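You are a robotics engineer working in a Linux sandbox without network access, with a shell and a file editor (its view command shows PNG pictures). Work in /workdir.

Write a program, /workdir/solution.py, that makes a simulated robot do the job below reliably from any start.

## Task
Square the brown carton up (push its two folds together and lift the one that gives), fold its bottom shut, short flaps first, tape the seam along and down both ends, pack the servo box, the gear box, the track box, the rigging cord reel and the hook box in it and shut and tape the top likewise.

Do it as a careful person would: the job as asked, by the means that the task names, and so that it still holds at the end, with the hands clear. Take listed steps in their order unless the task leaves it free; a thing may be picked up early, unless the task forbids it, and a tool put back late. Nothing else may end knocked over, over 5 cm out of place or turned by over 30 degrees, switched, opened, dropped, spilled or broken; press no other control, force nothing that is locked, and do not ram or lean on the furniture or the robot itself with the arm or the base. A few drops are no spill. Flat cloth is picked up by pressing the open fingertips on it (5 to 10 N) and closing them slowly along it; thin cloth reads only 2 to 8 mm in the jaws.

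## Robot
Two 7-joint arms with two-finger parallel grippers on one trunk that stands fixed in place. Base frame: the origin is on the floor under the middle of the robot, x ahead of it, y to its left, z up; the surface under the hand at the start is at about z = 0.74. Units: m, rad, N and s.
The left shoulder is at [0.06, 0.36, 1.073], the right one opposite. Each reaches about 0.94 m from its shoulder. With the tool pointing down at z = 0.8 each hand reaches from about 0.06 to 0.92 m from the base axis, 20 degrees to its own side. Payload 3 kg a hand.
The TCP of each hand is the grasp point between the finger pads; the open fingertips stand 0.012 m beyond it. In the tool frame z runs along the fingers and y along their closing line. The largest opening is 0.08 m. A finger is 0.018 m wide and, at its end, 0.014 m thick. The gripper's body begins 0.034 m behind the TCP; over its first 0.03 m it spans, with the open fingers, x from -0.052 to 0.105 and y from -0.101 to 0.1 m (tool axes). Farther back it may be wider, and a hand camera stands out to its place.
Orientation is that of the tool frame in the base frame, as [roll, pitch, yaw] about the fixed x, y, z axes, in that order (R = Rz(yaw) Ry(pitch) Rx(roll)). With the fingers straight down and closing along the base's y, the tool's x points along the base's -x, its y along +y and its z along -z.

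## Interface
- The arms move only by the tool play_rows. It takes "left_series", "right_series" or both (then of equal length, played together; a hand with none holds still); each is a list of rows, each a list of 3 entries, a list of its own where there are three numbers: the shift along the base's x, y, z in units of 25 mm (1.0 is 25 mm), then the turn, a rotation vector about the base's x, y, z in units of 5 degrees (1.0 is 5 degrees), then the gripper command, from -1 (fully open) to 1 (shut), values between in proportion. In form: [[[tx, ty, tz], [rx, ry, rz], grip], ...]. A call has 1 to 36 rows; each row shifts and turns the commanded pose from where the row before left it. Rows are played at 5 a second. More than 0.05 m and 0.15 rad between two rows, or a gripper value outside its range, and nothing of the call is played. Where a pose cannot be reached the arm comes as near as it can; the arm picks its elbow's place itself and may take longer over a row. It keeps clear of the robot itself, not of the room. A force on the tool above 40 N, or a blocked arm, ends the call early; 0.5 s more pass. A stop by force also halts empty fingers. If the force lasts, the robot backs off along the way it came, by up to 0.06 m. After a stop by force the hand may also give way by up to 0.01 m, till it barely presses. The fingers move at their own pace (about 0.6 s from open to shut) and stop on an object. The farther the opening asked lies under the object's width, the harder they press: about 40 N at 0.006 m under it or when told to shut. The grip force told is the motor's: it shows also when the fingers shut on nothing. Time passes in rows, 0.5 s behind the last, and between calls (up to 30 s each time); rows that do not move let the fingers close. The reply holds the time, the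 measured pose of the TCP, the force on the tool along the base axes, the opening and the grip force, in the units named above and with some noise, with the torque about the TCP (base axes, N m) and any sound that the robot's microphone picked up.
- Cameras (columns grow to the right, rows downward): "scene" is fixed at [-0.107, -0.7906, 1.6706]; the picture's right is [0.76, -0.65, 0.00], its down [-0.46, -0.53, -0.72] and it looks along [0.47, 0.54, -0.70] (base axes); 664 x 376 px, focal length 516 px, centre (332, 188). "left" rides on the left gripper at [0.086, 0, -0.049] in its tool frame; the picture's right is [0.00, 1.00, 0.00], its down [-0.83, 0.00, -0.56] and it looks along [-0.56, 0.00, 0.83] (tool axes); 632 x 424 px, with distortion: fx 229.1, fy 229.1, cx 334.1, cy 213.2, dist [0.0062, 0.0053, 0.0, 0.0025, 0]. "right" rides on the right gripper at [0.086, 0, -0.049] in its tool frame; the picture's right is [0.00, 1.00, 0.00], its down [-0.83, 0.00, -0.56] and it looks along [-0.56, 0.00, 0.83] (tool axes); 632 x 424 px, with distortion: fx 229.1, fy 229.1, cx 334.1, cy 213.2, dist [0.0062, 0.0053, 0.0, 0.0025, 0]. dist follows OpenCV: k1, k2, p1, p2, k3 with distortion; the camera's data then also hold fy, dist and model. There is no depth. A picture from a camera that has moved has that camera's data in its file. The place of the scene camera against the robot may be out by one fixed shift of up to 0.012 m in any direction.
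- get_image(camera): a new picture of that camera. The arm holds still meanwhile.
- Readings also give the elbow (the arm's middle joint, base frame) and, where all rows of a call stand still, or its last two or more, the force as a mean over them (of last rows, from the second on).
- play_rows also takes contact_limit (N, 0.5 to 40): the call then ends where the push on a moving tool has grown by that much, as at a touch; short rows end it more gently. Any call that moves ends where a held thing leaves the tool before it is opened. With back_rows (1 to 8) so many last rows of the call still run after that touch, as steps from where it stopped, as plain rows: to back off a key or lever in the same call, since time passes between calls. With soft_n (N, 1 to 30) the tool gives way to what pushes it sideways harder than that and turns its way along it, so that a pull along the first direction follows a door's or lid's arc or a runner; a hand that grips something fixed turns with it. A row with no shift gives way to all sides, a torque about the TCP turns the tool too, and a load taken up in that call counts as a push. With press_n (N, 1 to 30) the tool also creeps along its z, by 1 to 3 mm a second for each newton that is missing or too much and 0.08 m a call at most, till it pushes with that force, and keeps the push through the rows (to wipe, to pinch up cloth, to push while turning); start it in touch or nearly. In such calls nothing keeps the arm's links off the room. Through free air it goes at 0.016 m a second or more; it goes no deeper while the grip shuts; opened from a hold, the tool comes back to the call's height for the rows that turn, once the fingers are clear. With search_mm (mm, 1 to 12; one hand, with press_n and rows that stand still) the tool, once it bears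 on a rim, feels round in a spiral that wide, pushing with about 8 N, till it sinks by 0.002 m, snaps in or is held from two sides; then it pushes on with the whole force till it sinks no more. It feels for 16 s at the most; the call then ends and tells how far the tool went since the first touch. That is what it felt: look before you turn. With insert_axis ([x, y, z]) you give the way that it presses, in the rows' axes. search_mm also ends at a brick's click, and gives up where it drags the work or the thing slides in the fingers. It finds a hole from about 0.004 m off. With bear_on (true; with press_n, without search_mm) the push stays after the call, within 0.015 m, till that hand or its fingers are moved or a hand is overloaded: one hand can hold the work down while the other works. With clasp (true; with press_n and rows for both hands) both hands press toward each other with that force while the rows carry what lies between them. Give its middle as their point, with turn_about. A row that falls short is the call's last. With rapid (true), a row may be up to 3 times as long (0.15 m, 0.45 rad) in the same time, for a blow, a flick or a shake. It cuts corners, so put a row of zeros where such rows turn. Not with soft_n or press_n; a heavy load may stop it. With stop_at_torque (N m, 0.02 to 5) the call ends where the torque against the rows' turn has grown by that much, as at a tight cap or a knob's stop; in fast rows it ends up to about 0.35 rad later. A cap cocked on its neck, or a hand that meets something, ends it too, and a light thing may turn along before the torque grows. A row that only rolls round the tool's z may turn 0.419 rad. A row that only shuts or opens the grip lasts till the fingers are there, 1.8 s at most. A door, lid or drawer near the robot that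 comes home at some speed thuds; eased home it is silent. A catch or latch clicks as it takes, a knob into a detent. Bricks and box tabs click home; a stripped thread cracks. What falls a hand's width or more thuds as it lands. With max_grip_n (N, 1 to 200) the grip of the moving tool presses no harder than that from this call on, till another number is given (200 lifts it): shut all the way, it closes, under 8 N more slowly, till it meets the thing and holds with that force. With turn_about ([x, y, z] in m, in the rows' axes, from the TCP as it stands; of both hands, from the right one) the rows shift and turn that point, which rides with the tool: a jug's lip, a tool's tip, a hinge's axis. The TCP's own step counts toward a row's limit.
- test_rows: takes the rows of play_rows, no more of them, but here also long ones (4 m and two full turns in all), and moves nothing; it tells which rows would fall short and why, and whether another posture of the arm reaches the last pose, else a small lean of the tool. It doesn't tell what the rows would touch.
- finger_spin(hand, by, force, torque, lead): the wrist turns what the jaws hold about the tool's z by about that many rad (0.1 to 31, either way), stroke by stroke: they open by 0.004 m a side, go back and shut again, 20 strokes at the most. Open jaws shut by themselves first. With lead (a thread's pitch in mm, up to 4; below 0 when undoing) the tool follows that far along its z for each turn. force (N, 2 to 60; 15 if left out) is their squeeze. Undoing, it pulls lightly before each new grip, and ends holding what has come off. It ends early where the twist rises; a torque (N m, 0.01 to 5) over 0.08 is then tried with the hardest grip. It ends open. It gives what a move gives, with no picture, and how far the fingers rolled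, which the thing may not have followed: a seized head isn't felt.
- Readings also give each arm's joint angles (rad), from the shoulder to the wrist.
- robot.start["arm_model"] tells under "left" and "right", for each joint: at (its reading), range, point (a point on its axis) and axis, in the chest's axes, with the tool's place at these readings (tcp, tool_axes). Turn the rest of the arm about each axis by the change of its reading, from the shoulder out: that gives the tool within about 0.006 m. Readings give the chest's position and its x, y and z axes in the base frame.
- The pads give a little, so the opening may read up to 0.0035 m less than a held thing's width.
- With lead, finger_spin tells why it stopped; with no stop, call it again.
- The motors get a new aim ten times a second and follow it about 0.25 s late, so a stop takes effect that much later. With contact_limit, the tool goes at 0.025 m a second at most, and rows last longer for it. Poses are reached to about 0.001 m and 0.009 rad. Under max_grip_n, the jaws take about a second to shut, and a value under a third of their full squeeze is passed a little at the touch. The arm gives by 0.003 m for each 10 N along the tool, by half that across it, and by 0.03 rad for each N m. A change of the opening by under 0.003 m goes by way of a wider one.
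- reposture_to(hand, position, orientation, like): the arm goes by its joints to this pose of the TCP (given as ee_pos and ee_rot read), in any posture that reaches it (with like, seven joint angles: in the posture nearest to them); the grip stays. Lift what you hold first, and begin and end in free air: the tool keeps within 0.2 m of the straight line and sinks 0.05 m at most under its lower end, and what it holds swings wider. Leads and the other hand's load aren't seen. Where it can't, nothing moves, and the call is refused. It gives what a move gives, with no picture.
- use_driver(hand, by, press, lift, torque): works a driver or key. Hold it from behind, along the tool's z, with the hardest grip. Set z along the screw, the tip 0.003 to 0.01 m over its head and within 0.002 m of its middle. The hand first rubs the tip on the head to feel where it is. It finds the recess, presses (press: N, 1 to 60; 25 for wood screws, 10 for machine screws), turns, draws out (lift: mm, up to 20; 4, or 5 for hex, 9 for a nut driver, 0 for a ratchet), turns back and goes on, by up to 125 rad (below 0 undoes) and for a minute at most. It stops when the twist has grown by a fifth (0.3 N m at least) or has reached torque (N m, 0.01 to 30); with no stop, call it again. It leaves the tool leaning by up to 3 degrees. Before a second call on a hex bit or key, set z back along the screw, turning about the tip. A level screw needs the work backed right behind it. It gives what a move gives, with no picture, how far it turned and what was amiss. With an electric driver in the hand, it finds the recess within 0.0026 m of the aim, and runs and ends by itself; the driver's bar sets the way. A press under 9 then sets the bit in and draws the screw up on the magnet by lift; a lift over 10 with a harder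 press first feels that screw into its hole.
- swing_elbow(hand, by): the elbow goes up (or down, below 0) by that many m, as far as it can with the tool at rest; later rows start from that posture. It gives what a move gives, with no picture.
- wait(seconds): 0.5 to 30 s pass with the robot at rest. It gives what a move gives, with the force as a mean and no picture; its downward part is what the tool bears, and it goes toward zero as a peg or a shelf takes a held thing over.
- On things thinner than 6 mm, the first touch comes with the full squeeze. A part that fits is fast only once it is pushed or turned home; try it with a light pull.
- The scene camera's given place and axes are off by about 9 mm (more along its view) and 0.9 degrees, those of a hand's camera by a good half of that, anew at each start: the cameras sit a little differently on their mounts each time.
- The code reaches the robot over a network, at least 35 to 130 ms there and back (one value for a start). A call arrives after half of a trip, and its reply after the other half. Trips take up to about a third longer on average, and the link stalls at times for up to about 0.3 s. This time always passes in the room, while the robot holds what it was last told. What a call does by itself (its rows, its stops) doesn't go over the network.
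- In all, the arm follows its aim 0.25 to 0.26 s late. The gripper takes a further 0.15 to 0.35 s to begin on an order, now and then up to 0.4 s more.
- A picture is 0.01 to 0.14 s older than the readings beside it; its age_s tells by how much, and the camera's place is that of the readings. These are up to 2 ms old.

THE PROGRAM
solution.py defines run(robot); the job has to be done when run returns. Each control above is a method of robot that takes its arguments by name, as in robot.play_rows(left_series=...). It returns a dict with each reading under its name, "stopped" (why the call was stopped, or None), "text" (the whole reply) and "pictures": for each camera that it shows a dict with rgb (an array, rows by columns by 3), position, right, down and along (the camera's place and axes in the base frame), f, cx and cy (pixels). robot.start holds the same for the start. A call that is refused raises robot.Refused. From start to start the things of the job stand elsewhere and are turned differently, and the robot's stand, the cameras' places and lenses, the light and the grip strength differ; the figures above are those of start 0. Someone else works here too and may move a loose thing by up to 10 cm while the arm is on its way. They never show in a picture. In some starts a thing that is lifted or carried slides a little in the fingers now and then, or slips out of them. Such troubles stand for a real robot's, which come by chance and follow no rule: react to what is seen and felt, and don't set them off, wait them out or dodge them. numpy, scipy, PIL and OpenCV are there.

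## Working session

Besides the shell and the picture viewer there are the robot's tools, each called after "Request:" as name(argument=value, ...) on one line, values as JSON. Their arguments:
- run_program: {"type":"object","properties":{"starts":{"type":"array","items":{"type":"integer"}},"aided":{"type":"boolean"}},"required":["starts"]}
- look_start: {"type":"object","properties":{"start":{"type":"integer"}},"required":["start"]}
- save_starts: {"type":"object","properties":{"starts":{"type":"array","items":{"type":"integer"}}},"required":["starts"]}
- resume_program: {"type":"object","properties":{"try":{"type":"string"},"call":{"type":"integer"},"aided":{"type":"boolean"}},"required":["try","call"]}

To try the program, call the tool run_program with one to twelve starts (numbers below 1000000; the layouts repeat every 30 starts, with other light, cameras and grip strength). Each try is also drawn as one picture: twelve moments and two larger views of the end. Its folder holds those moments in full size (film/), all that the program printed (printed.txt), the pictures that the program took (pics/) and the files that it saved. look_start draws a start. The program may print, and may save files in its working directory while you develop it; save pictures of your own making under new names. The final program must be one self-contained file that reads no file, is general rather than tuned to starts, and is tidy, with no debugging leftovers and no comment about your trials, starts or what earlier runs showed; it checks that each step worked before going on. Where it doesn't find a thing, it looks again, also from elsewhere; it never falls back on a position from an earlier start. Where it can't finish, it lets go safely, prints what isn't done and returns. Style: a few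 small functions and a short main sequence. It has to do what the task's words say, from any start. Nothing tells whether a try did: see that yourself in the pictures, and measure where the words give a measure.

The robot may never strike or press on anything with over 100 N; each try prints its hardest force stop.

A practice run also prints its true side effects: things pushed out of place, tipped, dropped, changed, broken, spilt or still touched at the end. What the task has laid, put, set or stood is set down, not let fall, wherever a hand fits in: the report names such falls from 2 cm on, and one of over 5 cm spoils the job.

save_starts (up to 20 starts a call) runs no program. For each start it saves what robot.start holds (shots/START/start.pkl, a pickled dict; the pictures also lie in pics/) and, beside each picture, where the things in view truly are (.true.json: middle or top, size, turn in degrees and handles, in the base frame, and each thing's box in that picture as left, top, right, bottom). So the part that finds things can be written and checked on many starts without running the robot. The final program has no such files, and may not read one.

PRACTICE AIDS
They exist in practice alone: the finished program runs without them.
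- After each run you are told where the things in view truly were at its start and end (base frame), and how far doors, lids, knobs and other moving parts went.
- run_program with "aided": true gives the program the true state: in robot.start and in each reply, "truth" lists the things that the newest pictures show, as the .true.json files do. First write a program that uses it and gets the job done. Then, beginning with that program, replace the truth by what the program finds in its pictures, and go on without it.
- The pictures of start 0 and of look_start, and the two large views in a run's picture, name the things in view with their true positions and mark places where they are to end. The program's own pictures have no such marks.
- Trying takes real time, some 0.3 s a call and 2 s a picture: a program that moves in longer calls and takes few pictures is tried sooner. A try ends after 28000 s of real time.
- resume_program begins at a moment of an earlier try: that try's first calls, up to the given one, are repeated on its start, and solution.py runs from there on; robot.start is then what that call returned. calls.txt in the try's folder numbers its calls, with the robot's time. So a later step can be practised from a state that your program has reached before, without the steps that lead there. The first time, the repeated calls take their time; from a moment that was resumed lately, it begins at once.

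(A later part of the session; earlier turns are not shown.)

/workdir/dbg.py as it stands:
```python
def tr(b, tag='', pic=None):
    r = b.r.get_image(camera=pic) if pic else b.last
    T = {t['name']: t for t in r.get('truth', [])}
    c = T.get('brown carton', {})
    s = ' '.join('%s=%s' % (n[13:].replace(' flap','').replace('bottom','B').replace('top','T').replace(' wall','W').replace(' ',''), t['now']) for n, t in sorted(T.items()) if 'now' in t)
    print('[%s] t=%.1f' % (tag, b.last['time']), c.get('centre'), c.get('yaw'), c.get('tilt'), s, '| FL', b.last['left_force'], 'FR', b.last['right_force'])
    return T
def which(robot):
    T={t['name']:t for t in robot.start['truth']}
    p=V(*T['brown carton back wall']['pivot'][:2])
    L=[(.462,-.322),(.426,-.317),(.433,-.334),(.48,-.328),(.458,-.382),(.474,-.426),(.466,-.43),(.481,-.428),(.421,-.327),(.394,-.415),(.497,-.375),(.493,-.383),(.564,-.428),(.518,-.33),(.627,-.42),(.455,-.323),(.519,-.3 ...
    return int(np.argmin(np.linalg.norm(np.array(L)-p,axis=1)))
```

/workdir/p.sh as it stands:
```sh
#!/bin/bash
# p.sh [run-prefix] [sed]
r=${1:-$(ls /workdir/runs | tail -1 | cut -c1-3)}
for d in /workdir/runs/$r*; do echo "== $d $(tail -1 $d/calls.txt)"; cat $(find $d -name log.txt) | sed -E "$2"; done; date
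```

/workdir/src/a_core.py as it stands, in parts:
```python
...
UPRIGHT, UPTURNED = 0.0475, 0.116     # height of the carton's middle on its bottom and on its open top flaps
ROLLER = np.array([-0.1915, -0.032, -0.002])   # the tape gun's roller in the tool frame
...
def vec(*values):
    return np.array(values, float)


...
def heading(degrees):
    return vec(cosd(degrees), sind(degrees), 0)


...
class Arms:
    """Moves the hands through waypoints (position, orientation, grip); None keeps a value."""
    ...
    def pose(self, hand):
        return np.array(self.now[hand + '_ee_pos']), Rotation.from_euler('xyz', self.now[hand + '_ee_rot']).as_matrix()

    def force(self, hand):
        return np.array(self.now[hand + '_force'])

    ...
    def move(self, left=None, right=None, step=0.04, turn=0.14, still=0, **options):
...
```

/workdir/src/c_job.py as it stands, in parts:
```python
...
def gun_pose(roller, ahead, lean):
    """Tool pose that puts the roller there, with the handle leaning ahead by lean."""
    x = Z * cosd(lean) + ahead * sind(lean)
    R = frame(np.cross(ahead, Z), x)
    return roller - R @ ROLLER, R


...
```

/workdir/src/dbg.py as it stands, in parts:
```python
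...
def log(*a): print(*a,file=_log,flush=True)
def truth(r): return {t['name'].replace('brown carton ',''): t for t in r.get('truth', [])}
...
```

```bash
cd /workdir && ./p.sh
```

```text
== /workdir/runs/040_start20 3 4.6 s get_image
TROUBLE no leaflet
[end] t=4 [0.61, -0.191, 0.742] -88.0 0 bW=178 rW=2 L [0.4, -0.2, 0.5] R [0.3, 0.7, -0.4]
== /workdir/runs/040_start26 9 18.9 s play_rows
LOOK leaflet [ 0.7035 -0.125   0.74  ] 90 moved [-0.0165  0.075 ] 
LOOK flat [ 0.517 -0.042  0.74 ] 105 moved [ 0.0035 -0.002 ] 
[pushed] t=16 [0.517, -0.044, 0.742] -75.0 0 rW=2 L [-7.4, 21.0, 5.1] R [6.6, -18.7, 1.1]
  TXT t=19 ['stopped in row 14 (left hand): the force on the tool passed its limit at 40 N (the readings are from after the stop); the commanded pose is now the measured one'] stopped in row 14 (left hand): the force on the tool passed its limit at 40 N (the readings are from after the stop); the commanded pose is now the measured one
TROUBLE stopped in row 14 (left hand): the force on the tool passed its limit at 40 N (the readings are from after the stop); the commanded pose is now the measured one
[end] t=19 [0.522, -0.059, 0.765] -75.0 13 bW=178 rW=2 L [-0.8, 2.2, -0.7] R [0.1, -1.2, 0.1]
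== /workdir/runs/040_start3 270 637.5 s play_rows
LOOK leaflet [ 0.6535 -0.175   0.74  ] 90 moved [-0.0665  0.025 ] 
LOOK flat [ 0.478 -0.088  0.74 ] 91 moved [0.0145 0.002 ] 
[pushed] t=13 [0.477, -0.089, 0.742] -89.0 0 rW=2 L [-2.6, 24.4, 7.0] R [2.3, -23.4, 0.1]
[45] t=17 [0.477, -0.131, 0.742] -89.0 0 rW=45 L [-0.6, 5.3, -1.1] R [0.8, -4.6, 1.0]
[88] t=23 [0.479, -0.207, 0.742] -89.0 0 rW=91 L [-1.1, 8.5, 2.1] R [0.2, -7.9, 2.3]
[hook] t=25 [0.478, -0.207, 0.742] -89.0 0 rW=92 L [-0.5, 9.5, 1.4] R [0.1, -8.9, 3.7]
[left off] t=28 [0.476, -0.2, 0.742] -89.0 0 rW=98 L [-0.5, 0.5, -0.1] R [-0.2, -0.5, 2.9]
[over] t=34 [0.477, -0.198, 0.742] -88.0 0 rW=135 L [0.8, -0.5, -0.2] R [0.1, -1.8, 5.0]
[back] t=38 [0.477, -0.197, 0.742] -88.0 0 rW=91 L [-0.6, -0.2, 0.2] R [-0.3, -0.5, 2.3]
LOOK tube [ 0.477 -0.197  0.74 ] 92 moved [-0.0029  0.001 ] bW=96 lW=84 rW=84
[clamp] t=56 [0.477, -0.196, 0.742] -88.0 0 rW=89 L [-1.9, 8.8, 2.3] R [1.5, -7.7, -0.6]
[carried] t=59 [0.412, -0.146, 0.869] -91.0 90 rW=91 L [-1.4, 8.0, -0.9] R [0.0, -8.8, 0.1]
[down] t=61 [0.413, -0.147, 0.857] -91.0 90 rW=92 L [0.0, 8.4, 0.1] R [0.0, -7.3, -0.3]
LOOK open [ 0.484 -0.147  0.856] 90 moved [ 0.0005 -0.002 ] 
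[folded] t=84 [0.412, -0.149, 0.856] -90.0 90 bW=90 lB=134 lW=90 rB=134 rW=90 L [1.6, -8.0, 9.4] R [-0.3, 4.3, 5.6]
LOOK half [ 0.484 -0.147  0.856] 90 moved [0. 0.] bW=90 lB=81 lW=90 rB=81 rW=90
[pinch 0.0035] t=121 [0.413, -0.147, 0.856] -90.0 90 rW=89 L [0.2, 0.0, -0.3] R [-0.9, 0.0, -0.8]
[slid] t=126 [0.461, -0.047, 0.856] -155.0 90 rW=88 L [-0.1, -0.1, -0.3] R [-0.3, -0.1, 0.1]
LOOK half [ 0.491 -0.112  0.856] 25 moved [0.0075 0.003 ] bW=93 lB=81 lW=87 rB=81 rW=87
[folded] t=152 [0.461, -0.05, 0.856] -156.0 90 bB=84 bW=90 fB=87 lB=90 lW=90 rB=89 rW=90 L [0.0, -1.7, 7.6] R [-0.6, 2.9, 7.2]
LOOK gun [ 0.485 -0.473  0.775] -1 moved [ 0.0215 -0.008 ] 
[gun 0.0221] t=174 [0.46, -0.05, 0.856] -155.0 90 rW=89 L [0.3, -0.2, 0.2] R [0.3, 0.6, -4.3]
LOOK roof [ 0.491 -0.115  0.856] 25 moved [ 0.    -0.003] bB=48 bW=91 fB=50 lB=87 lW=89 rB=87 rW=89
[astride] t=184 [0.461, -0.05, 0.856] -155.0 90 bB=89 bW=90 fB=90 lB=90 rB=90 rW=90 L [-0.4, 0.5, 12.0] R [0.2, -1.0, -4.1]
[roll [-0.1124  0.0002  0.0011] heard: rip] t=193 [0.46, -0.05, 0.856] -155.0 90 rW=90 L [-0.3, -0.7, 10.8] R [1.8, 0.5, -1.0]
[roll [-0.0731  0.0004  0.0103] heard: rip] t=202 [0.46, -0.05, 0.856] -155.0 90 rW=90 L [0.6, 0.2, 10.6] R [0.3, 0.4, 3.9]
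[roll [0.0855 0.     0.0106] heard: rip, rip, rip, rip, ripheard: rip] t=220 [0.46, -0.049, 0.856] -155.0 90 rW=90 L [-0.5, 0.5, -0.2] R [1.3, 0.0, 4.7]
[sideways] t=224 [0.46, -0.05, 0.856] -155.0 90 bB=90 bW=90 fB=90 lB=90 lW=90 rB=90 rW=90 L [-1.3, 1.7, 12.4] R [-0.9, -0.7, 4.1]
[roll [ 0.104  -0.0004  0.0083] ] t=228 [0.46, -0.05, 0.856] -155.0 90 rW=90 L [-0.5, -0.6, 12.2] R [-1.2, -1.0, -2.2]
[roll [ 0.1135 -0.0005 -0.055 ] heard: rip] t=240 [0.461, -0.05, 0.856] -155.0 90 rW=90 L [1.1, 0.2, 11.7] R [-3.9, -0.8, -3.3]
  TXT t=247 ['heard: snap'] 
[roll [ 0.1164 -0.0002 -0.054 ] heard: snap] t=247 [0.461, -0.05, 0.856] -155.0 90 rW=90 L [0.2, -0.3, 12.5] R [-0.8, -1.3, -4.7]
[gun down] t=259 [0.46, -0.05, 0.856] -155.0 90 rW=90 L [-0.4, 0.6, 0.2] R [0.6, 0.4, -2.1]
LOOK shut [ 0.491 -0.115  0.856] 25 moved [0. 0.] bB=90 bW=90 fB=90 lB=90 lW=90 rB=90 rW=90
[clamp] t=278 [0.461, -0.051, 0.856] -155.0 90 rW=90 L [-5.0, 9.4, 2.6] R [4.3, -8.8, -0.3]
[carried] t=288 [0.484, -0.064, 0.79] 0.0 89 rW=90 L [0.8, 9.9, -1.2] R [-0.5, -10.2, -0.1]
[down] t=289 [0.485, -0.064, 0.787] 0.0 90 rW=90 L [1.0, 10.9, 8.1] R [-1.0, -11.2, 7.9]
LOOK open [ 0.485  -0.135   0.7875] 0 moved [ 0.0015 -0.    ] 
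LOOK gear box [0.427 0.094 0.746] 84 moved [-0.0165 -0.046 ] 
[good 0.0492] t=310 [0.485, -0.063, 0.787] 0.0 90 rW=90 L [0.6, -0.5, -1.6] R [-0.4, 0.8, -0.2]
[slot] t=314 [0.485, -0.063, 0.787] 0.0 90 rW=90 L [-0.1, 0.4, -0.5] R [0.3, 0.0, -0.1]
LOOK open [ 0.485  -0.135   0.7875] 0 moved [0. 0.] 
LOOK servo box [0.428 0.194 0.746] 93 moved [-0.0155  0.054 ] 
[good 0.0437] t=331 [0.485, -0.063, 0.787] 0.0 90  L [-0.4, 0.0, -1.3] R [-1.0, 0.1, 0.7]
[slot] t=336 [0.485, -0.063, 0.787] 0.0 90 rW=90 L [0.6, -0.7, -0.9] R [0.1, 0.1, 0.6]
  TXT t=338 ['heard: thud'] 
LOOK open [ 0.485  -0.135   0.7875] 0 moved [0. 0.] 
LOOK track box [0.338 0.187 0.746] 86 moved [-0.1055  0.047 ] 
[good 0.0357] t=354 [0.485, -0.063, 0.787] 0.0 90  L [-0.1, 0.0, -1.2] R [0.0, 0.5, -0.6]
[slot] t=359 [0.485, -0.063, 0.787] 0.0 90  L [0.7, 0.3, -0.9] R [0.3, 0.1, -0.3]
  TXT t=361 ['heard: thud'] 
LOOK open [ 0.485  -0.135   0.7875] 0 moved [0. 0.] 
LOOK hook box [0.514 0.128 0.746] 95 moved [ 0.0705 -0.012 ] 
[good 0.0333] t=377 [0.485, -0.063, 0.787] 0.0 90 rW=90 L [0.7, 0.2, -1.1] R [0.4, 0.1, 0.5]
[slot] t=381 [0.485, -0.063, 0.787] 0.0 90 rW=90 L [-0.3, 0.1, -0.6] R [0.0, 0.4, 1.6]
  TXT t=383 ['heard: thud'] 
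LOOK open [ 0.485  -0.135   0.7875] 0 moved [0. 0.] 
LOOK rigging cord reel [0.337 0.085 0.746] 90 moved [-0.1065 -0.055 ] 
[good 0.0430] t=399 [0.485, -0.063, 0.787] 0.0 90  L [-0.4, 0.4, -0.5] R [-0.1, -0.7, 0.1]
[slot] t=403 [0.485, -0.063, 0.787] 0.0 90 rW=90 L [-0.5, 0.5, -0.3] R [-1.2, -1.4, -0.5]
LOOK open [ 0.485  -0.135   0.7875] 0 moved [0. 0.] 
LOOK open [ 0.485  -0.135   0.7875] 0 moved [0. 0.] 
[pinch 0.0030] t=420 [0.485, -0.062, 0.787] 0.0 90 rW=90 L [-0.4, 0.8, 0.0] R [0.3, 0.4, 0.2]
[slid] t=427 [0.413, -0.145, 0.787] 90.0 90 rW=90 L [-0.4, -0.5, -0.3] R [-0.7, -1.0, 1.2]
LOOK open [ 0.484  -0.145   0.7875] 90 moved [0.0005 0.    ] 
[folded] t=447 [0.413, -0.145, 0.787] 90.0 90 bW=90 lB=90 lT=134 lW=90 rB=90 rT=134 rW=90 L [1.5, -4.1, 5.3] R [2.5, 8.2, 7.1]
LOOK half [ 0.484  -0.145   0.7875] 90 moved [0. 0.] bB=90 bW=90 lT=81 lW=90 rB=90 rT=81 rW=90
[pinch 0.0033] t=485 [0.413, -0.146, 0.787] 90.0 90 rW=90 L [-1.0, -0.8, -0.3] R [-0.3, 0.5, 0.2]
[slid] t=490 [0.452, -0.049, 0.787] 25.0 90 rW=90 L [-0.4, 0.1, -0.6] R [-0.3, -0.2, -0.6]
LOOK half [ 0.483  -0.114   0.7875] 25 moved [-0.0005  0.001 ] bB=90 bW=90 lT=81 lW=90 rB=90 rT=81 rW=90
[folded] t=516 [0.454, -0.049, 0.787] 25.0 90 bB=90 bT=89 bW=90 fB=90 fT=86 lT=90 lW=90 rT=90 rW=90 L [0.8, -2.0, 7.4] R [-0.4, 2.9, 7.4]
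LOOK gun [ 0.484 -0.472  0.775] -1 moved [ 0.0205 -0.007 ] 
[gun 0.0217] t=538 [0.454, -0.049, 0.787] 25.0 90  L [-1.2, -1.1, 0.2] R [0.1, -0.8, -3.7]
LOOK roof [ 0.484  -0.114   0.7875] 25 moved [0.001 0.   ] bT=51 bW=90 fT=49 lT=87 lW=90 rT=87 rW=90
[astride] t=548 [0.454, -0.049, 0.787] 25.0 90 bB=90 bT=90 bW=90 fB=90 fT=90 lB=90 lT=90 lW=90 L [-0.2, 0.0, 12.7] R [0.6, 1.1, -4.1]
[roll [-0.1143  0.0006  0.0001] heard: rip, rip] t=558 [0.454, -0.049, 0.787] 25.0 90  L [0.8, 0.4, 11.0] R [3.4, 1.9, -3.3]
[roll [-0.0731  0.0007  0.0106] heard: rip] t=566 [0.454, -0.049, 0.787] 25.0 90  L [1.6, -1.2, 10.1] R [1.2, 0.4, 3.9]
[roll [ 0.0856 -0.0004  0.0108] heard: rip, rip, rip, rip, ripheard: rip] t=584 [0.454, -0.049, 0.787] 25.0 90 rW=90 L [0.6, -0.8, -0.6] R [0.2, 0.6, 3.5]
[sideways] t=588 [0.454, -0.049, 0.787] 25.0 90 bT=90 bW=90 fB=90 fT=90 lT=90 rB=90 rT=90 rW=90 L [-2.9, 1.3, 17.5] R [0.2, 0.4, 4.2]
[roll [0.1033 0.0005 0.0082] ] t=592 [0.454, -0.049, 0.787] 25.0 90 rW=90 L [-1.0, 1.3, 17.2] R [0.0, -0.6, -3.3]
[roll [ 0.1134 -0.0008 -0.0564] heard: rip, rip, snap, rip] t=604 [0.454, -0.049, 0.787] 25.0 90 rW=90 L [-1.9, 1.2, 16.5] R [-4.2, -1.3, -3.1]
  TXT t=611 ['heard: snap'] 
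[roll [ 0.1161 -0.0003 -0.0546] heard: snap] t=611 [0.454, -0.049, 0.787] 25.0 90 rW=90 L [-1.5, 0.5, 16.2] R [-1.2, -1.2, -4.5]
[gun down] t=623 [0.454, -0.049, 0.787] 25.0 90 rW=90 L [0.6, -0.4, -0.2] R [0.4, -0.1, -3.4]
LOOK shut [ 0.484  -0.114   0.7875] 25 moved [0. 0.] bB=90 bT=90 bW=90 fB=90 fT=90 lT=90 lW=90 rT=90 rW=90
== /workdir/runs/040_start8 270 659.9 s play_rows
LOOK leaflet [ 0.6535 -0.175   0.74  ] 90 moved [-0.0665  0.025 ] 
LOOK flat [ 0.479 -0.094  0.74 ] 76 moved [ 0.0155 -0.004 ] 
[pushed] t=14 [0.48, -0.094, 0.742] -104.0 0 rW=2 L [4.4, 21.2, 2.5] R [-2.5, -22.1, 4.2]
[45] t=18 [0.469, -0.134, 0.742] -104.0 0 rW=45 L [0.7, 4.4, 0.0] R [-0.8, -4.3, 1.5]
[88] t=24 [0.452, -0.204, 0.742] -104.0 0 rW=89 L [1.6, 10.2, 3.1] R [-2.2, -8.0, 3.4]
[hook] t=26 [0.452, -0.206, 0.742] -104.0 0 rW=90 L [1.4, 11.9, 1.1] R [-1.7, -8.6, 6.1]
[left off] t=30 [0.451, -0.206, 0.742] -103.0 0 rW=99 L [-0.2, -0.8, 0.1] R [-1.6, -1.0, 4.5]
[over] t=35 [0.454, -0.202, 0.742] -102.0 0 rW=135 L [0.9, 0.6, 0.3] R [-0.6, -2.1, 6.2]
[back] t=39 [0.454, -0.201, 0.742] -102.0 1 rW=92 L [0.2, -0.8, 0.1] R [0.6, 0.6, 2.0]
LOOK tube [ 0.454 -0.201  0.74 ] 78 moved [ 0.0016 -0.0003] bW=95 lW=85 rW=85
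[clamp] t=56 [0.453, -0.202, 0.742] -102.0 0 rW=90 L [1.0, 7.9, 0.5] R [-2.0, -7.7, -0.5]
[carried] t=60 [0.41, -0.147, 0.869] -91.0 90 rW=92 L [-1.4, 6.7, -0.7] R [0.6, -6.5, 0.6]
[down] t=62 [0.411, -0.148, 0.858] -91.0 90 rW=91 L [0.6, 8.2, 1.5] R [0.0, -7.3, -0.7]
LOOK open [ 0.481 -0.147  0.856] 90 moved [-0.0025 -0.002 ] 
[folded] t=86 [0.408, -0.148, 0.856] -90.0 90 bW=90 lB=134 lW=90 rB=134 rW=90 L [0.8, -5.7, 4.9] R [-0.7, 7.6, 6.2]
LOOK half [ 0.481 -0.147  0.856] 90 moved [0. 0.] bW=90 lB=81 lW=90 rB=81 rW=90
[pinch 0.0032] t=125 [0.41, -0.146, 0.856] -90.0 90 rW=89 L [0.4, -0.6, 0.8] R [0.1, -0.5, -0.2]
[slid] t=130 [0.46, -0.048, 0.856] -155.0 89 rW=88 L [0.2, -0.2, -0.3] R [-0.6, -0.4, -0.1]
LOOK half [ 0.491 -0.114  0.856] 25 moved [0.0075 0.001 ] bW=92 lB=81 lW=88 rB=81 rW=88
[folded] t=157 [0.46, -0.051, 0.856] -156.0 90 bB=83 bW=90 fB=84 lB=89 lW=90 rB=89 rW=90 L [1.2, -5.0, 7.9] R [-1.5, 4.6, 7.7]
LOOK gun [ 0.458 -0.473  0.775] 14 moved [-0.0055 -0.008 ] 
[gun 0.0219] t=181 [0.46, -0.051, 0.856] -155.0 90 rW=89 L [-0.2, 0.2, -0.2] R [0.1, 0.5, -3.8]
LOOK roof [ 0.49  -0.116  0.856] 25 moved [-0.001 -0.002] bB=48 bW=91 fB=48 lB=88 lW=89 rB=88 rW=89
[astride] t=192 [0.46, -0.051, 0.856] -155.0 90 bB=89 bW=91 fB=90 lB=90 rB=90 rW=89 L [0.6, 1.0, 11.5] R [0.0, -0.1, -3.8]
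[roll [-0.1127  0.0003  0.0006] ] t=201 [0.46, -0.051, 0.856] -155.0 90 rW=89 L [-0.1, 0.5, 10.0] R [2.6, 1.5, -2.0]
[roll [-0.0736 -0.0002  0.011 ] heard: rip] t=210 [0.46, -0.05, 0.856] -155.0 90 rW=89 L [0.8, -0.4, 8.4] R [0.4, 0.7, 2.6]
[roll [ 0.0837 -0.0004  0.0109] heard: rip, rip, rip, rip, ripheard: rip] t=228 [0.46, -0.05, 0.856] -155.0 90 rW=89 L [0.2, -0.8, -0.3] R [0.9, 0.8, 4.1]
[sideways] t=232 [0.46, -0.051, 0.856] -155.0 90 bB=90 bW=91 fB=90 lB=90 lW=89 rB=90 rW=89 L [1.7, 1.4, 11.0] R [0.5, -0.8, 4.0]
[roll [0.0984 0.0009 0.0112] ] t=236 [0.46, -0.051, 0.856] -155.0 90 rW=89 L [0.9, 2.1, 11.8] R [-0.1, 0.2, 4.2]
[roll [ 0.1122  0.0005 -0.0557] heard: rip] t=249 [0.46, -0.051, 0.856] -155.0 90 rW=89 L [1.4, 1.7, 10.7] R [-3.5, -1.8, -4.1]
  TXT t=255 ['heard: snap'] 
[roll [ 0.1125  0.0011 -0.0526] heard: snap] t=255 [0.46, -0.051, 0.856] -155.0 90 rW=89 L [2.0, 1.5, 11.4] R [-1.0, -0.1, -4.5]
[gun down] t=269 [0.46, -0.051, 0.856] -155.0 90 rW=89 L [0.4, 0.4, -0.1] R [-1.9, -0.3, -1.7]
LOOK shut [ 0.49  -0.116  0.856] 25 moved [0. 0.] bB=90 bW=91 fB=90 lB=90 lW=89 rB=90 rW=89
[clamp] t=290 [0.46, -0.051, 0.856] -155.0 90 rW=89 L [-2.7, 6.8, 2.2] R [2.5, -6.6, -0.6]
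[carried] t=299 [0.484, -0.062, 0.791] 0.0 89 rW=89 L [-0.3, 8.6, -0.1] R [0.0, -7.7, -0.4]
[down] t=301 [0.484, -0.062, 0.787] 0.0 90 rW=89 L [0.8, 8.9, 6.4] R [-1.0, -8.7, 5.9]
LOOK open [ 0.483  -0.134   0.7875] 0 moved [-0.0005  0.001 ] 
LOOK gear box [0.455 0.095 0.746] 85 moved [ 0.0115 -0.045 ] 
[good 0.0493] t=322 [0.483, -0.062, 0.787] 0.0 90 rW=89 L [0.3, 0.3, -0.5] R [-0.9, 0.2, -0.3]
[slot] t=326 [0.483, -0.062, 0.787] 0.0 90 rW=89 L [-0.7, -0.4, -0.3] R [-1.0, 0.4, 0.4]
  TXT t=328 ['heard: thud'] 
LOOK open [ 0.483  -0.134   0.7875] 0 moved [0. 0.] 
LOOK servo box [0.455 0.195 0.746] 94 moved [0.0115 0.055 ] 
[good 0.0432] t=344 [0.483, -0.062, 0.787] 0.0 90  L [0.4, -0.7, -1.3] R [0.0, 0.1, -0.3]
[slot] t=350 [0.483, -0.062, 0.787] 0.0 90 rW=89 L [0.4, 0.1, -1.1] R [-1.5, -0.2, -0.5]
  TXT t=352 ['heard: thud'] 
LOOK open [ 0.483  -0.134   0.7875] 0 moved [0. 0.] 
LOOK track box [0.365 0.187 0.746] 87 moved [-0.0785  0.047 ] 
[good 0.0357] t=368 [0.483, -0.062, 0.787] 0.0 90  L [-0.2, -0.3, -1.5] R [-0.1, -0.5, -0.1]
[slot] t=373 [0.483, -0.062, 0.787] 0.0 90  L [-0.2, 0.2, -1.2] R [1.2, -0.2, 0.6]
  TXT t=375 ['heard: thud'] 
LOOK open [ 0.483  -0.134   0.7875] 0 moved [0. 0.] 
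LOOK hook box [0.542 0.13  0.746] 96 moved [ 0.0985 -0.01  ] 
[good 0.0333] t=392 [0.483, -0.062, 0.787] 0.0 90 rW=89 L [0.4, -0.3, -0.1] R [-1.2, 0.8, 1.5]
[slot] t=396 [0.483, -0.062, 0.787] 0.0 90 rW=89 L [0.6, 0.4, 0.4] R [0.3, -0.2, 0.5]
  TXT t=398 ['heard: thud'] 
LOOK open [ 0.483  -0.134   0.7875] 0 moved [0. 0.] 
LOOK rigging cord reel [0.365 0.085 0.746] 90 moved [-0.0785 -0.055 ] 
[good 0.0431] t=415 [0.483, -0.062, 0.787] 0.0 90  L [0.2, 0.5, -0.4] R [-0.8, 0.3, -0.3]
[slot] t=419 [0.483, -0.062, 0.787] 0.0 90 rW=89 L [0.1, -0.6, -0.9] R [-0.4, 0.3, -0.4]
  TXT t=421 ['heard: thud'] 
LOOK open [ 0.483  -0.134   0.7875] 0 moved [0. 0.] 
LOOK open [ 0.483  -0.134   0.7875] 0 moved [0. 0.] 
[pinch 0.0030] t=437 [0.484, -0.062, 0.787] 0.0 90 rW=89 L [0.9, 0.2, 0.1] R [-1.0, -1.1, 1.5]
[slid] t=444 [0.413, -0.14, 0.787] 89.0 90 rW=89 L [0.1, 0.4, 0.1] R [1.0, 0.1, 2.4]
LOOK open [ 0.484  -0.142   0.7875] 89 moved [0.0005 0.003 ] 
[folded] t=465 [0.415, -0.14, 0.787] 88.0 90 bW=91 lB=90 lT=134 lW=89 rB=90 rT=131 rW=89 L [1.3, -4.8, 5.2] R [-0.2, 6.0, 8.4]
LOOK half [ 0.486  -0.143   0.7875] 88 moved [ 0.002 -0.001] bB=90 bW=91 lT=81 lW=89 rB=90 rT=80 rW=89
[pinch 0.0030] t=503 [0.416, -0.14, 0.787] 88.0 90 rW=89 L [-0.1, -0.4, 0.0] R [-0.7, -0.2, 0.1]
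[slid] t=508 [0.452, -0.049, 0.788] 25.0 90 rW=89 L [-0.4, 0.0, 0.7] R [0.1, 0.1, 0.7]
LOOK half [ 0.483  -0.115   0.7875] 25 moved [-0.0005 -0.    ] bB=90 bW=91 lT=81 lW=89 rB=90 rT=80 rW=89
[folded] t=536 [0.455, -0.049, 0.787] 25.0 90 bB=90 bT=90 bW=90 fB=90 fT=84 lT=90 lW=90 rT=90 rW=90 L [2.4, -3.7, 7.2] R [-0.9, 2.0, 7.0]
LOOK gun [ 0.458 -0.472  0.775] 14 moved [-0.0055 -0.007 ] 
[gun 0.0218] t=559 [0.455, -0.049, 0.787] 25.0 90  L [0.6, 0.1, -0.7] R [-0.1, 0.5, -4.2]
LOOK roof [ 0.485  -0.114   0.7875] 25 moved [0.002 0.001] bT=51 bW=90 fT=48 lT=87 lW=90 rT=87 rW=90
[astride] t=569 [0.455, -0.049, 0.787] 25.0 90 bB=90 bT=88 bW=90 fB=90 fT=88 lB=90 lT=90 lW=90 L [-0.9, -0.1, 10.6] R [0.0, 0.1, -4.6]
[roll [-0.1129  0.0001  0.0002] heard: rip] t=579 [0.455, -0.049, 0.787] 25.0 90  L [-0.5, -0.9, 9.5] R [3.3, 1.1, -2.5]
[roll [-0.0711 -0.0004  0.0106] heard: rip] t=588 [0.455, -0.049, 0.787] 25.0 90  L [0.3, -0.2, 7.2] R [0.3, 0.3, 4.5]
[roll [ 0.0833 -0.0003  0.0107] heard: rip, rip, rip, rip, ripheard: rip] t=606 [0.455, -0.049, 0.787] 25.0 90 rW=90 L [-0.2, 0.5, 0.1] R [0.9, -0.5, 3.8]
[sideways] t=609 [0.455, -0.049, 0.787] 25.0 90 bT=90 bW=90 fB=90 fT=90 lT=90 rB=90 rT=90 rW=90 L [-3.1, 2.9, 10.3] R [0.0, 0.6, 3.8]
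[roll [0.1034 0.0004 0.0078] ] t=614 [0.455, -0.049, 0.787] 25.0 90 rW=90 L [-3.0, 3.4, 10.9] R [-0.2, -0.3, -4.2]
[roll [ 0.1112  0.0004 -0.0553] heard: rip, snap, rip] t=626 [0.455, -0.049, 0.787] 25.0 90 rW=90 L [-0.6, 3.1, 10.6] R [-3.7, -1.7, -4.5]
  TXT t=633 ['heard: snap'] 
[roll [ 0.1126 -0.     -0.0541] heard: snap] t=633 [0.455, -0.049, 0.787] 25.0 90 rW=90 L [-0.7, 1.6, 9.4] R [-0.6, 0.0, -4.0]
[gun down] t=646 [0.455, -0.049, 0.787] 25.0 90 rW=90 L [-0.3, 0.3, -0.4] R [-2.3, -0.5, -0.3]
LOOK shut [ 0.486  -0.114   0.7875] 25 moved [0.001 0.   ] bB=90 bT=90 bW=90 fB=90 fT=90 lT=90 lW=90 rT=90 rW=90
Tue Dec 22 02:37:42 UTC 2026
```

View /workdir/runs/040_start8/film.png

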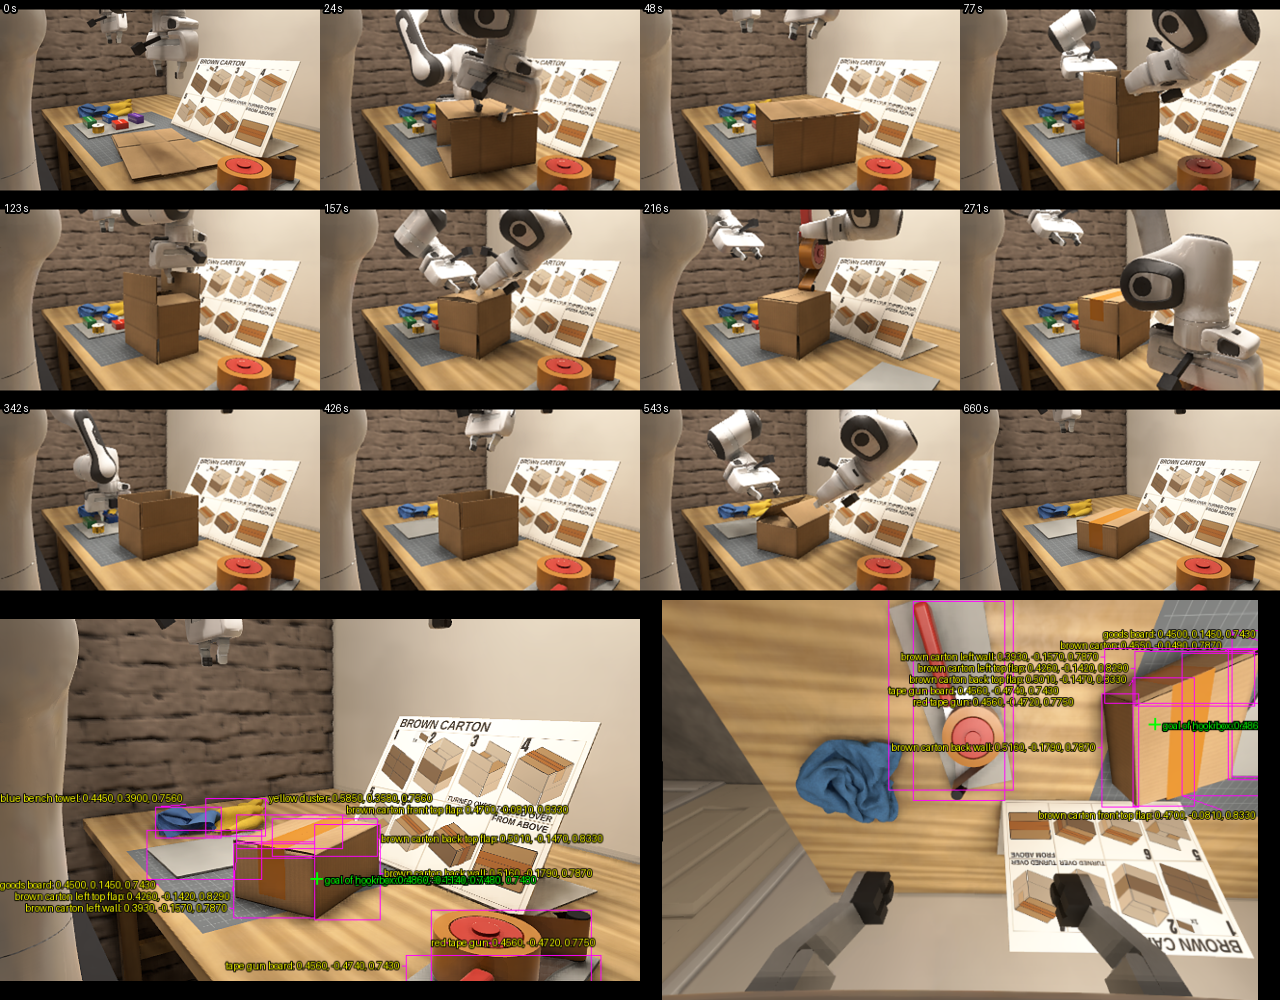

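```bash
cd /workdir && ls runs/040_start8/film runs/040_start8/pics | tr '\n' ' '; cat tp.py
```

```text
runs/040_start8/film: 00_0s.png 01_24s.png 02_48s.png 03_77s.png 04_123s.png 05_157s.png 06_216s.png 07_271s.png 08_342s.png 09_426s.png 10_543s.png 11_660s.png  runs/040_start8/pics: 000_left.json 000_left.png 000_right.json 000_right.png 000_scene.json 000_scene.png 004_right.json 004_right.png 006_right.json 006_right.png 026_right.json 026_right.png 037_right.json 037_right.png 051_right.json 051_right.png 060_right.json 060_right.png 087_right.json 087_right.png 095_left.json 095_left.png 137_right.json 137_right.png 148_left.json 148_left.png 150_left.json 150_left.png 161_left.json 161_left.png 163_left.json 163_left.png 174_left.json 174_left.png 176_left.json 176_left.png 187_left.json 187_left.png 190_left.json 190_left.png 200_left.json 200_left.png 203_left.json 203_left.png 214_left.json 214_left.png 217_right.json 217_right.png 225_right.json 225_right.png 236_right.json 236_right.png 244_right.json 244_right.png 268_right.json 268_right.png 275_left.json 275_left.png 313_right.json 313_right.png def tape(b,top,t):
    n=np.cross(Z,-t)   # toward the left side
    r=.012; off=np.zeros(3)
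    roller=lambda:b.pos('right')+b.ori('right')@ROLLER
    def G(a,z,l,fa=0,fz=0):
        F=t*fa+Z*(fz-0); ax=t*sind(l-11)+Z*cosd(l-11); s=np.cross(n,ax)
        return gunpose(top+off+t*a+Z*z-s*(s@F)*.00125-ax*(ax@F)*.00036,t,l)
    def st(tag,cam=None):
        T=tr(b,tag,cam); q=roller()-top; F=V(*b.last['right_force'])
        log('     roller t %.4f n %.4f z %.4f'%(q@t,q@n,q[2]),'F t %.1f n %.1f z %.1f'%(F@t,F@n,F[2]+4.2),'Tq %.2f'%(V(*b.last['right_wrist_torque'])@n))
    def hold(z,tl=5):
        zz=-Z*cosd(tl)-t*sind(tl)
        return (top+t*.075+Z*(z+.009*abs(sind(tl)))-zz*.012,frame(zz,t),-.4)
    spot=V(top[0],top[1]-.17,TABLE+r)
    b.go(right=[gunpose(spot+Z*.15,t,60),gunpose(spot+Z*.012,t,10)],w=.12)
    b.go(right=[gunpose(spot-Z*.01,t,10)],v=.001,contact_limit=4); off[2]=roller()[2]-spot[2]; log('off',off,b.last['right_force'])
    b.go(right=[gunpose(spot+Z*(top[2]-TABLE+.06),t,5)],left=[hold(.09)]); b.go(left=[hold(.04)],v=.02)
    b.go(left=[hold(-.006)],v=.005,still=2); st('held'); log(b.last['left_joint angles'],b.last['left_elbow'])
    def lay(way,axis,f,v=.004):
        b.go(right=way,v=v,press_n=f,insert_axis=list(axis)); log(b.last['text'].split('\n')[0][:200]); b.sync('right')
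    here=lambda d,l:gunpose(roller()+d,t,l)
    b.go(right=[G(-.13,.04,5),G(-.125,-.055,5),G(-.116,-.055,5)],v=.02)
    lay([(None,)]*10,t,4.6); st('wall')
    lay([here(Z*.025,5)],t,4.6); st('wall')
    lay([here(Z*.03,5)],t,4.6); st('wall')
    b.go(right=[G(-.113,.012,8),G(-.1,.016,10),G(-.096,.014,10)],v=.005)
    lay([(None,)]*10,-Z,8); st('top')
    lay([here(t*.025,10)],-Z,8); st('top')
    b.go(left=[hold(.04)],v=.01); p,R,g=hold(.08); 
    side=lambda z:(lambda q:(q[0]+Z*z,q[1],-.5))(flap_pose(top-t*.03+n*.07-Z*.003,-n,90,.025,45))
    b.go(left=[(p,R),(p+n*.22+Z*.05,R),(side(.1)[0]+n*.15,side(0)[1])])
    lay([here(t*.085,15)],-Z,8,.006); st('top')
    lay([here(t*.085,20)],-Z,8,.006); st('top')
    b.go(left=[side(.06),side(.01)]); b.go(left=[side(-.006)],v=.004,still=2); st('side','left')
    b.go(right=[G(.106,.013,22),G(.12,.008,52),G(.12,-.006,52),G(.116,-.006,52)],v=.005,w=.08)
    lay([(None,)]*10,-t,4.6); st('wall')
    lay([here(-Z*.025,52)],-t,4.6); st('wall')
    lay([here(-Z*.025,52)],-t,4.6); st('wall')
    for l in (46,40,35,30,25):
        lay([here(0,l)]+[(None,)]*3,-t,4.6); st(l)
    b.go(right=[G(.13,-.055,25)],v=.004); st('out')
    b.go(right=[G(.16,-.055,25)],v=.006); st('out')
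    b.go(right=[G(.15,.05,25)],v=.01); st('up')
    b.go(left=[side(.03)],v=.01); b.go(left=[(side(.15)[0]+n*.15,side(0)[1])],right=[gunpose(V(.48,-.36,1.0),t,60)]); st('free','scene')
```

```bash
cd /workdir && python3 - <<'E'
import cv2,numpy as np
def crop(f,x0,y0,x1,y1,s):
    im=cv2.imread(f); return cv2.resize(im[y0:y1,x0:x1],None,fx=s,fy=s,interpolation=cv2.INTER_CUBIC)
print(cv2.imread('runs/040_start8/film/11_660s.png').shape)
a=crop('runs/040_start8/film/11_660s.png',220,200,400,340,4)
b=crop('runs/040_start8/film/07_271s.png',220,140,400,280,4)
c=cv2.imread('runs/040_start8/pics/313_right.png')[::-1,::-1]; d=cv2.imread('runs/040_start3/pics/313_right.png')[::-1,::-1]
cv2.imwrite('v/a.png',np.vstack([np.hstack([a,b]),cv2.resize(np.hstack([c,d]),(1440,483))]))
E
```

```text
(400, 640, 3)
```

View /workdir/v/a.png

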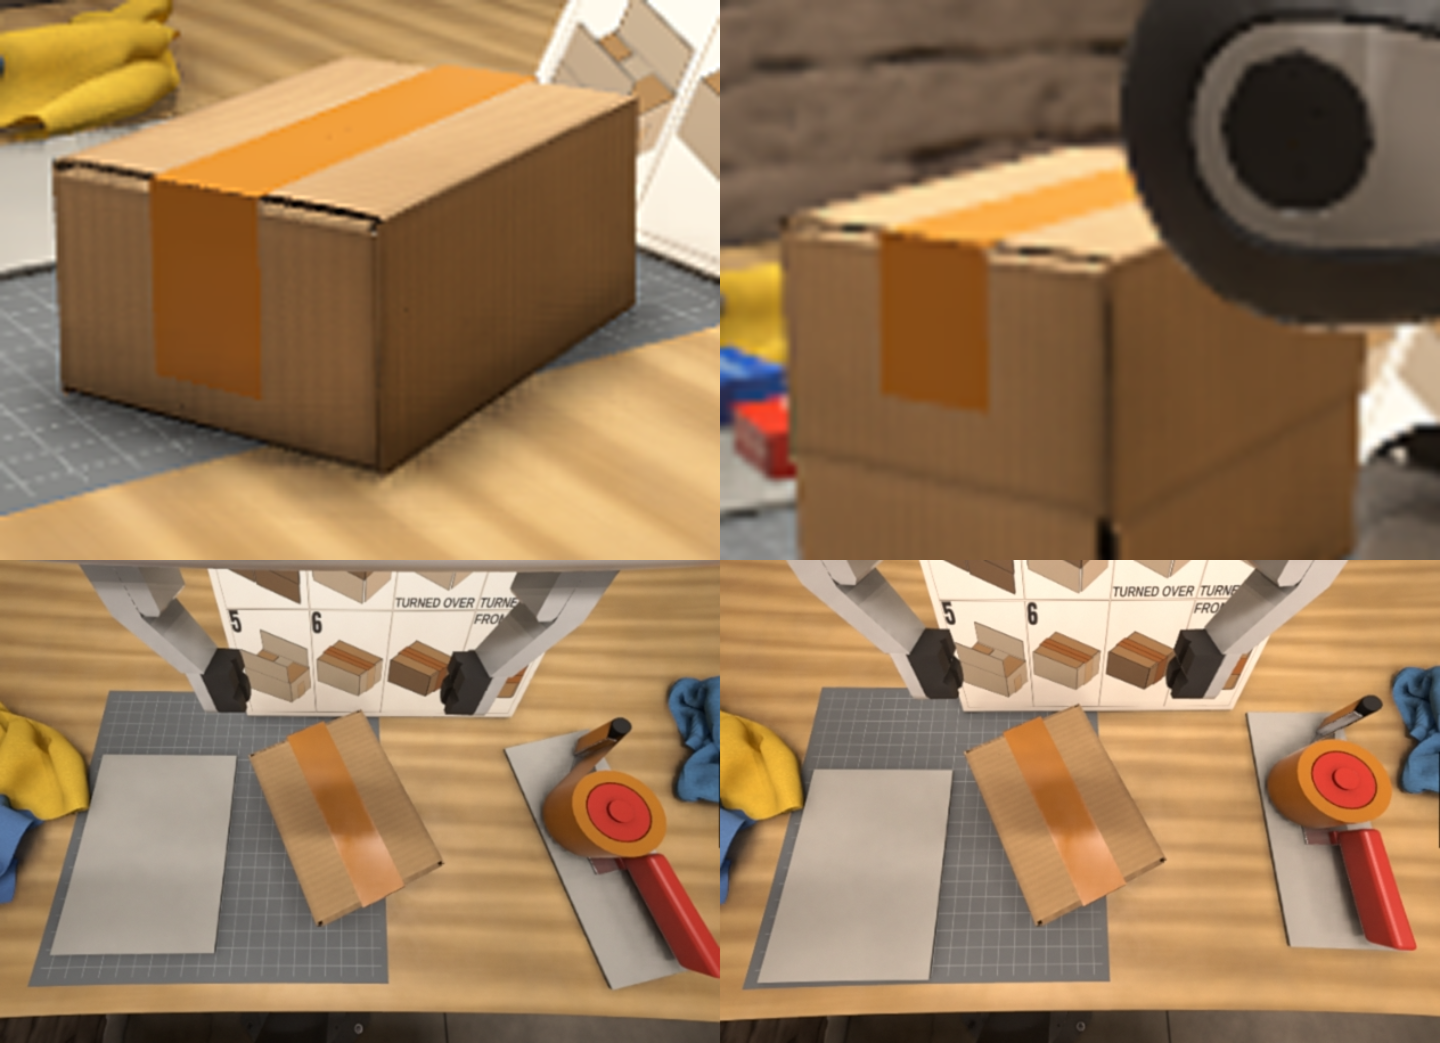

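```bash
cd /workdir && python3 - <<'E'
import cv2,numpy as np
def crop(f,x0,y0,x1,y1,s):
    im=cv2.imread(f); return cv2.resize(im[y0:y1,x0:x1],None,fx=s,fy=s,interpolation=cv2.INTER_CUBIC)
a=[crop('runs/040_start8/film/'+f,220,160,420,340,2.5) for f in ('08_342s.png','09_426s.png','10_543s.png')]
b=[cv2.resize(cv2.imread('runs/040_start8/pics/'+f)[::-1,::-1],(500,335)) for f in ('137_right.png','214_left.png','275_left.png')]
cv2.imwrite('v/a.png',np.vstack([np.hstack(a),np.hstack(b)]))
E
ls runs/040_start3/film
```

```text
00_0s.png
01_23s.png
02_47s.png
03_75s.png
04_119s.png
05_152s.png
06_208s.png
07_261s.png
08_329s.png
09_410s.png
10_520s.png
11_638s.png
```

View /workdir/v/a.png

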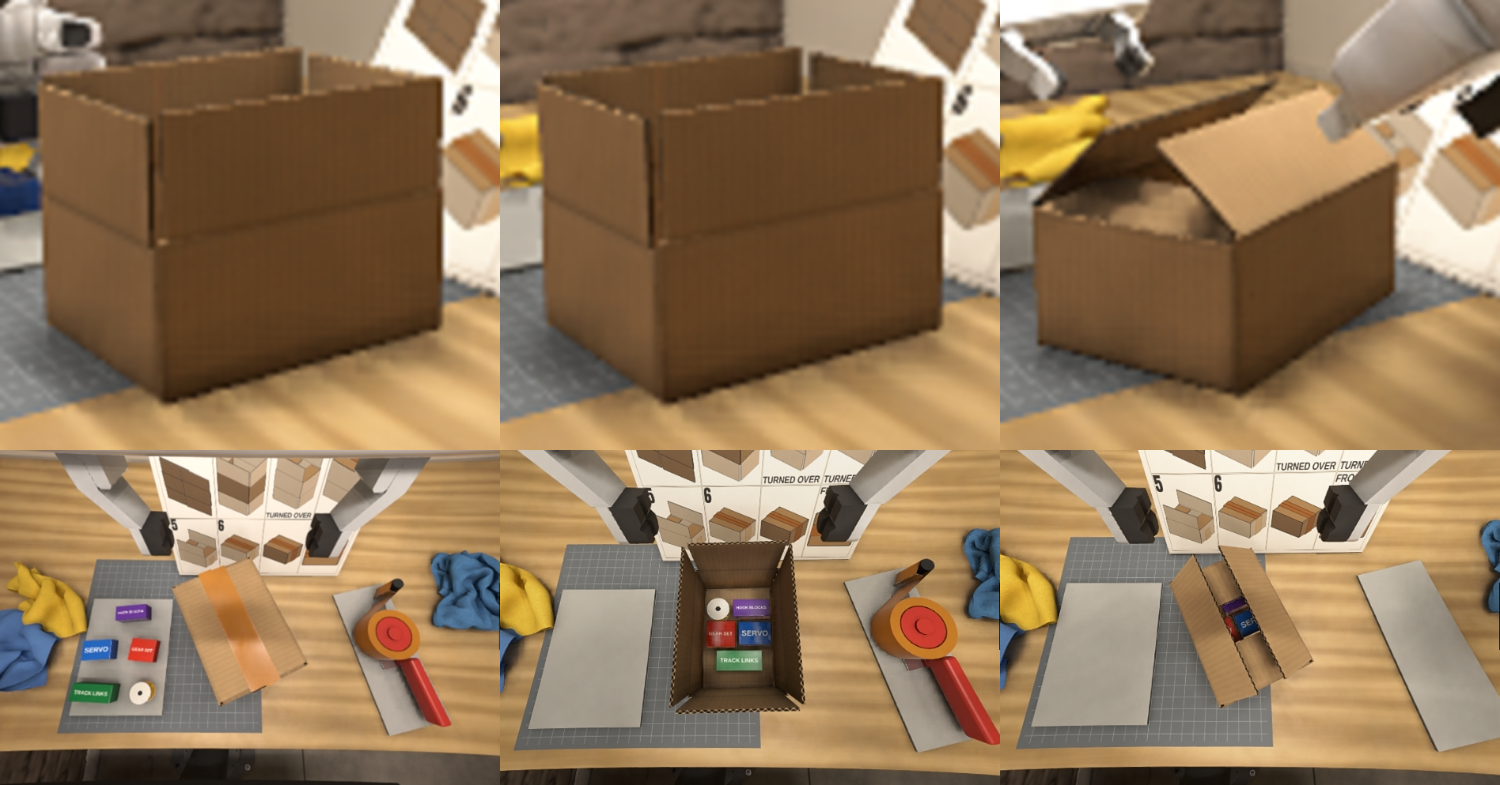

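```bash
cd /workdir && awk '$2>180 && $2<212' runs/040_start8/calls.txt | tr '\n' ';'; echo; awk '$2>555 && $2<640' runs/040_start8/calls.txt | tr '\n' ';'; grep -v "^\[[0-9.-]*\] t" runs/033_start3/log.txt | cut -c1-120 | grep -v "^time" | head -70
```

```text
71 181.2 s play_rows;72 184.5 s play_rows;73 184.7 s get_image;74 188.8 s play_rows;75 191.9 s play_rows;76 195.5 s play_rows;77 198.5 s play_rows;78 201.3 s play_rows;79 202.7 s play_rows;80 205.3 s play_rows;81 208.3 s play_rows;82 210.2 s play_rows;83 211.8 s play_rows;
230 555.3 s play_rows;231 556.7 s play_rows;232 558.8 s play_rows;233 561.7 s play_rows;234 561.8 s get_image;235 566.0 s play_rows;236 569.0 s play_rows;237 572.6 s play_rows;238 575.6 s play_rows;239 578.6 s play_rows;240 580.1 s play_rows;241 582.7 s play_rows;242 585.7 s play_rows;243 587.5 s play_rows;244 589.1 s play_rows;245 593.7 s play_rows;246 596.7 s play_rows;247 604.6 s play_rows;248 605.6 s play_rows;249 607.5 s play_rows;250 609.4 s play_rows;251 612.4 s play_rows;252 613.6 s play_rows;253 614.8 s play_rows;254 620.8 s play_rows;255 623.8 s play_rows;256 626.4 s play_rows;257 629.5 s play_rows;258 632.7 s play_rows;259 634.3 s play_rows;260 636.3 s play_rows;261 637.7 s play_rows;262 639.5 s play_rows;gun down [-1.3, 0.7, 3.9]
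{'name': 'red tape gun', 'centre': [0.485, -0.472, 0.775], 'size': [0.307, 0.125, 0.058], 'yaw': -1.0, 'tilt': 0, 'foot_
box [ 0.4905 -0.1216  0.856 ] [0.9055 0.4244 0.    ] [-0. -0. -1.] 89.5
[clamp] t=320.1 [0.462, -0.058, 0.856] -155.0 90 bB=90 bT=2 bW=90 fB=90 fT=1 lB=90 lW=90 rB=90 rW=90 | FL [-7.2, 12.9, 0
[up] t=322.0 [0.472, -0.079, 0.912] 180.0 90 bB=90 bT=2 bW=90 fB=90 fT=1 lB=90 lW=90 rB=90 rW=90 | FL [-1.3, 16.1, 0.0] 
[-0.049, 0.569, 0.578, 2.157, 1.576, 1.086, -1.607] [0.59, 0.557, -0.791, 2.3, 1.347, 1.93, -1.778]
[-0.168, 0.504, 0.782, 2.339, 2.231, 0.897, -0.956] [0.679, 0.342, -0.85, 2.621, 1.693, 1.67, -0.747]
[-0.234, 0.661, 0.96, 2.197, 1.662, 0.368, 0.464] [0.806, 0.326, -0.859, 2.524, 1.443, 1.318, 0.407]
[down] t=332.7 [0.47, -0.08, 0.787] 0.0 90 bB=90 bT=1 bW=90 fB=90 fT=1 lB=90 lW=90 rB=90 rT=-0 rW=90 | FL [0.7, 16.1, 11
[done] t=338.8 [0.469, -0.079, 0.787] 0.0 90 bT=1 bW=90 fT=1 lT=-0 rT=-0 | FL [0.1, 0.1, -0.8] FR [0.4, -0.3, 0.4]
```

```bash
cd /workdir && cat > t_wall.py <<'E'
def run(robot):
    arms = Arms(robot); arms.grip['right']=1
    c,u=vec(0.49,-0.116,0.856),heading(25)
    top, ahead, side = c + Z * UPRIGHT, -u, np.cross(Z, u)
    F=np.column_stack([ahead, side, Z])
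    def roller():
        p, R = arms.pose('right'); return p + R @ ROLLER
    def show(tag):
        log(tag,((roller()-top)@F).round(4),'F',(arms.force('right')@F+[0,0,4.2]).round(1),'T',(vec(*arms.now['right_wrist_torque'])@F).round(2),arms.heard, truth(arms.now).get('brown carton',{}).get('centre'))
    f=4.8
    for i in range(3):
        arms.move(right=[()], still=3, press_n=f, insert_axis=ahead.tolist()); show('press')
    log(arms.now['text'])
    for i in range(6):
        arms.move(right=[gun_pose(roller()+Z*.009,ahead,5)], step=0.005, press_n=f, insert_axis=ahead.tolist()); show('roll')
    log(arms.now['text'])
    r=robot.get_image(camera='scene'); r=robot.get_image(camera='right'); r=robot.get_image(camera='left')
E
cd src; cat a_core.py dbg.py b_truth.py c_job.py ../t_wall.py > ../solution.py
```

```text
(no output)
```

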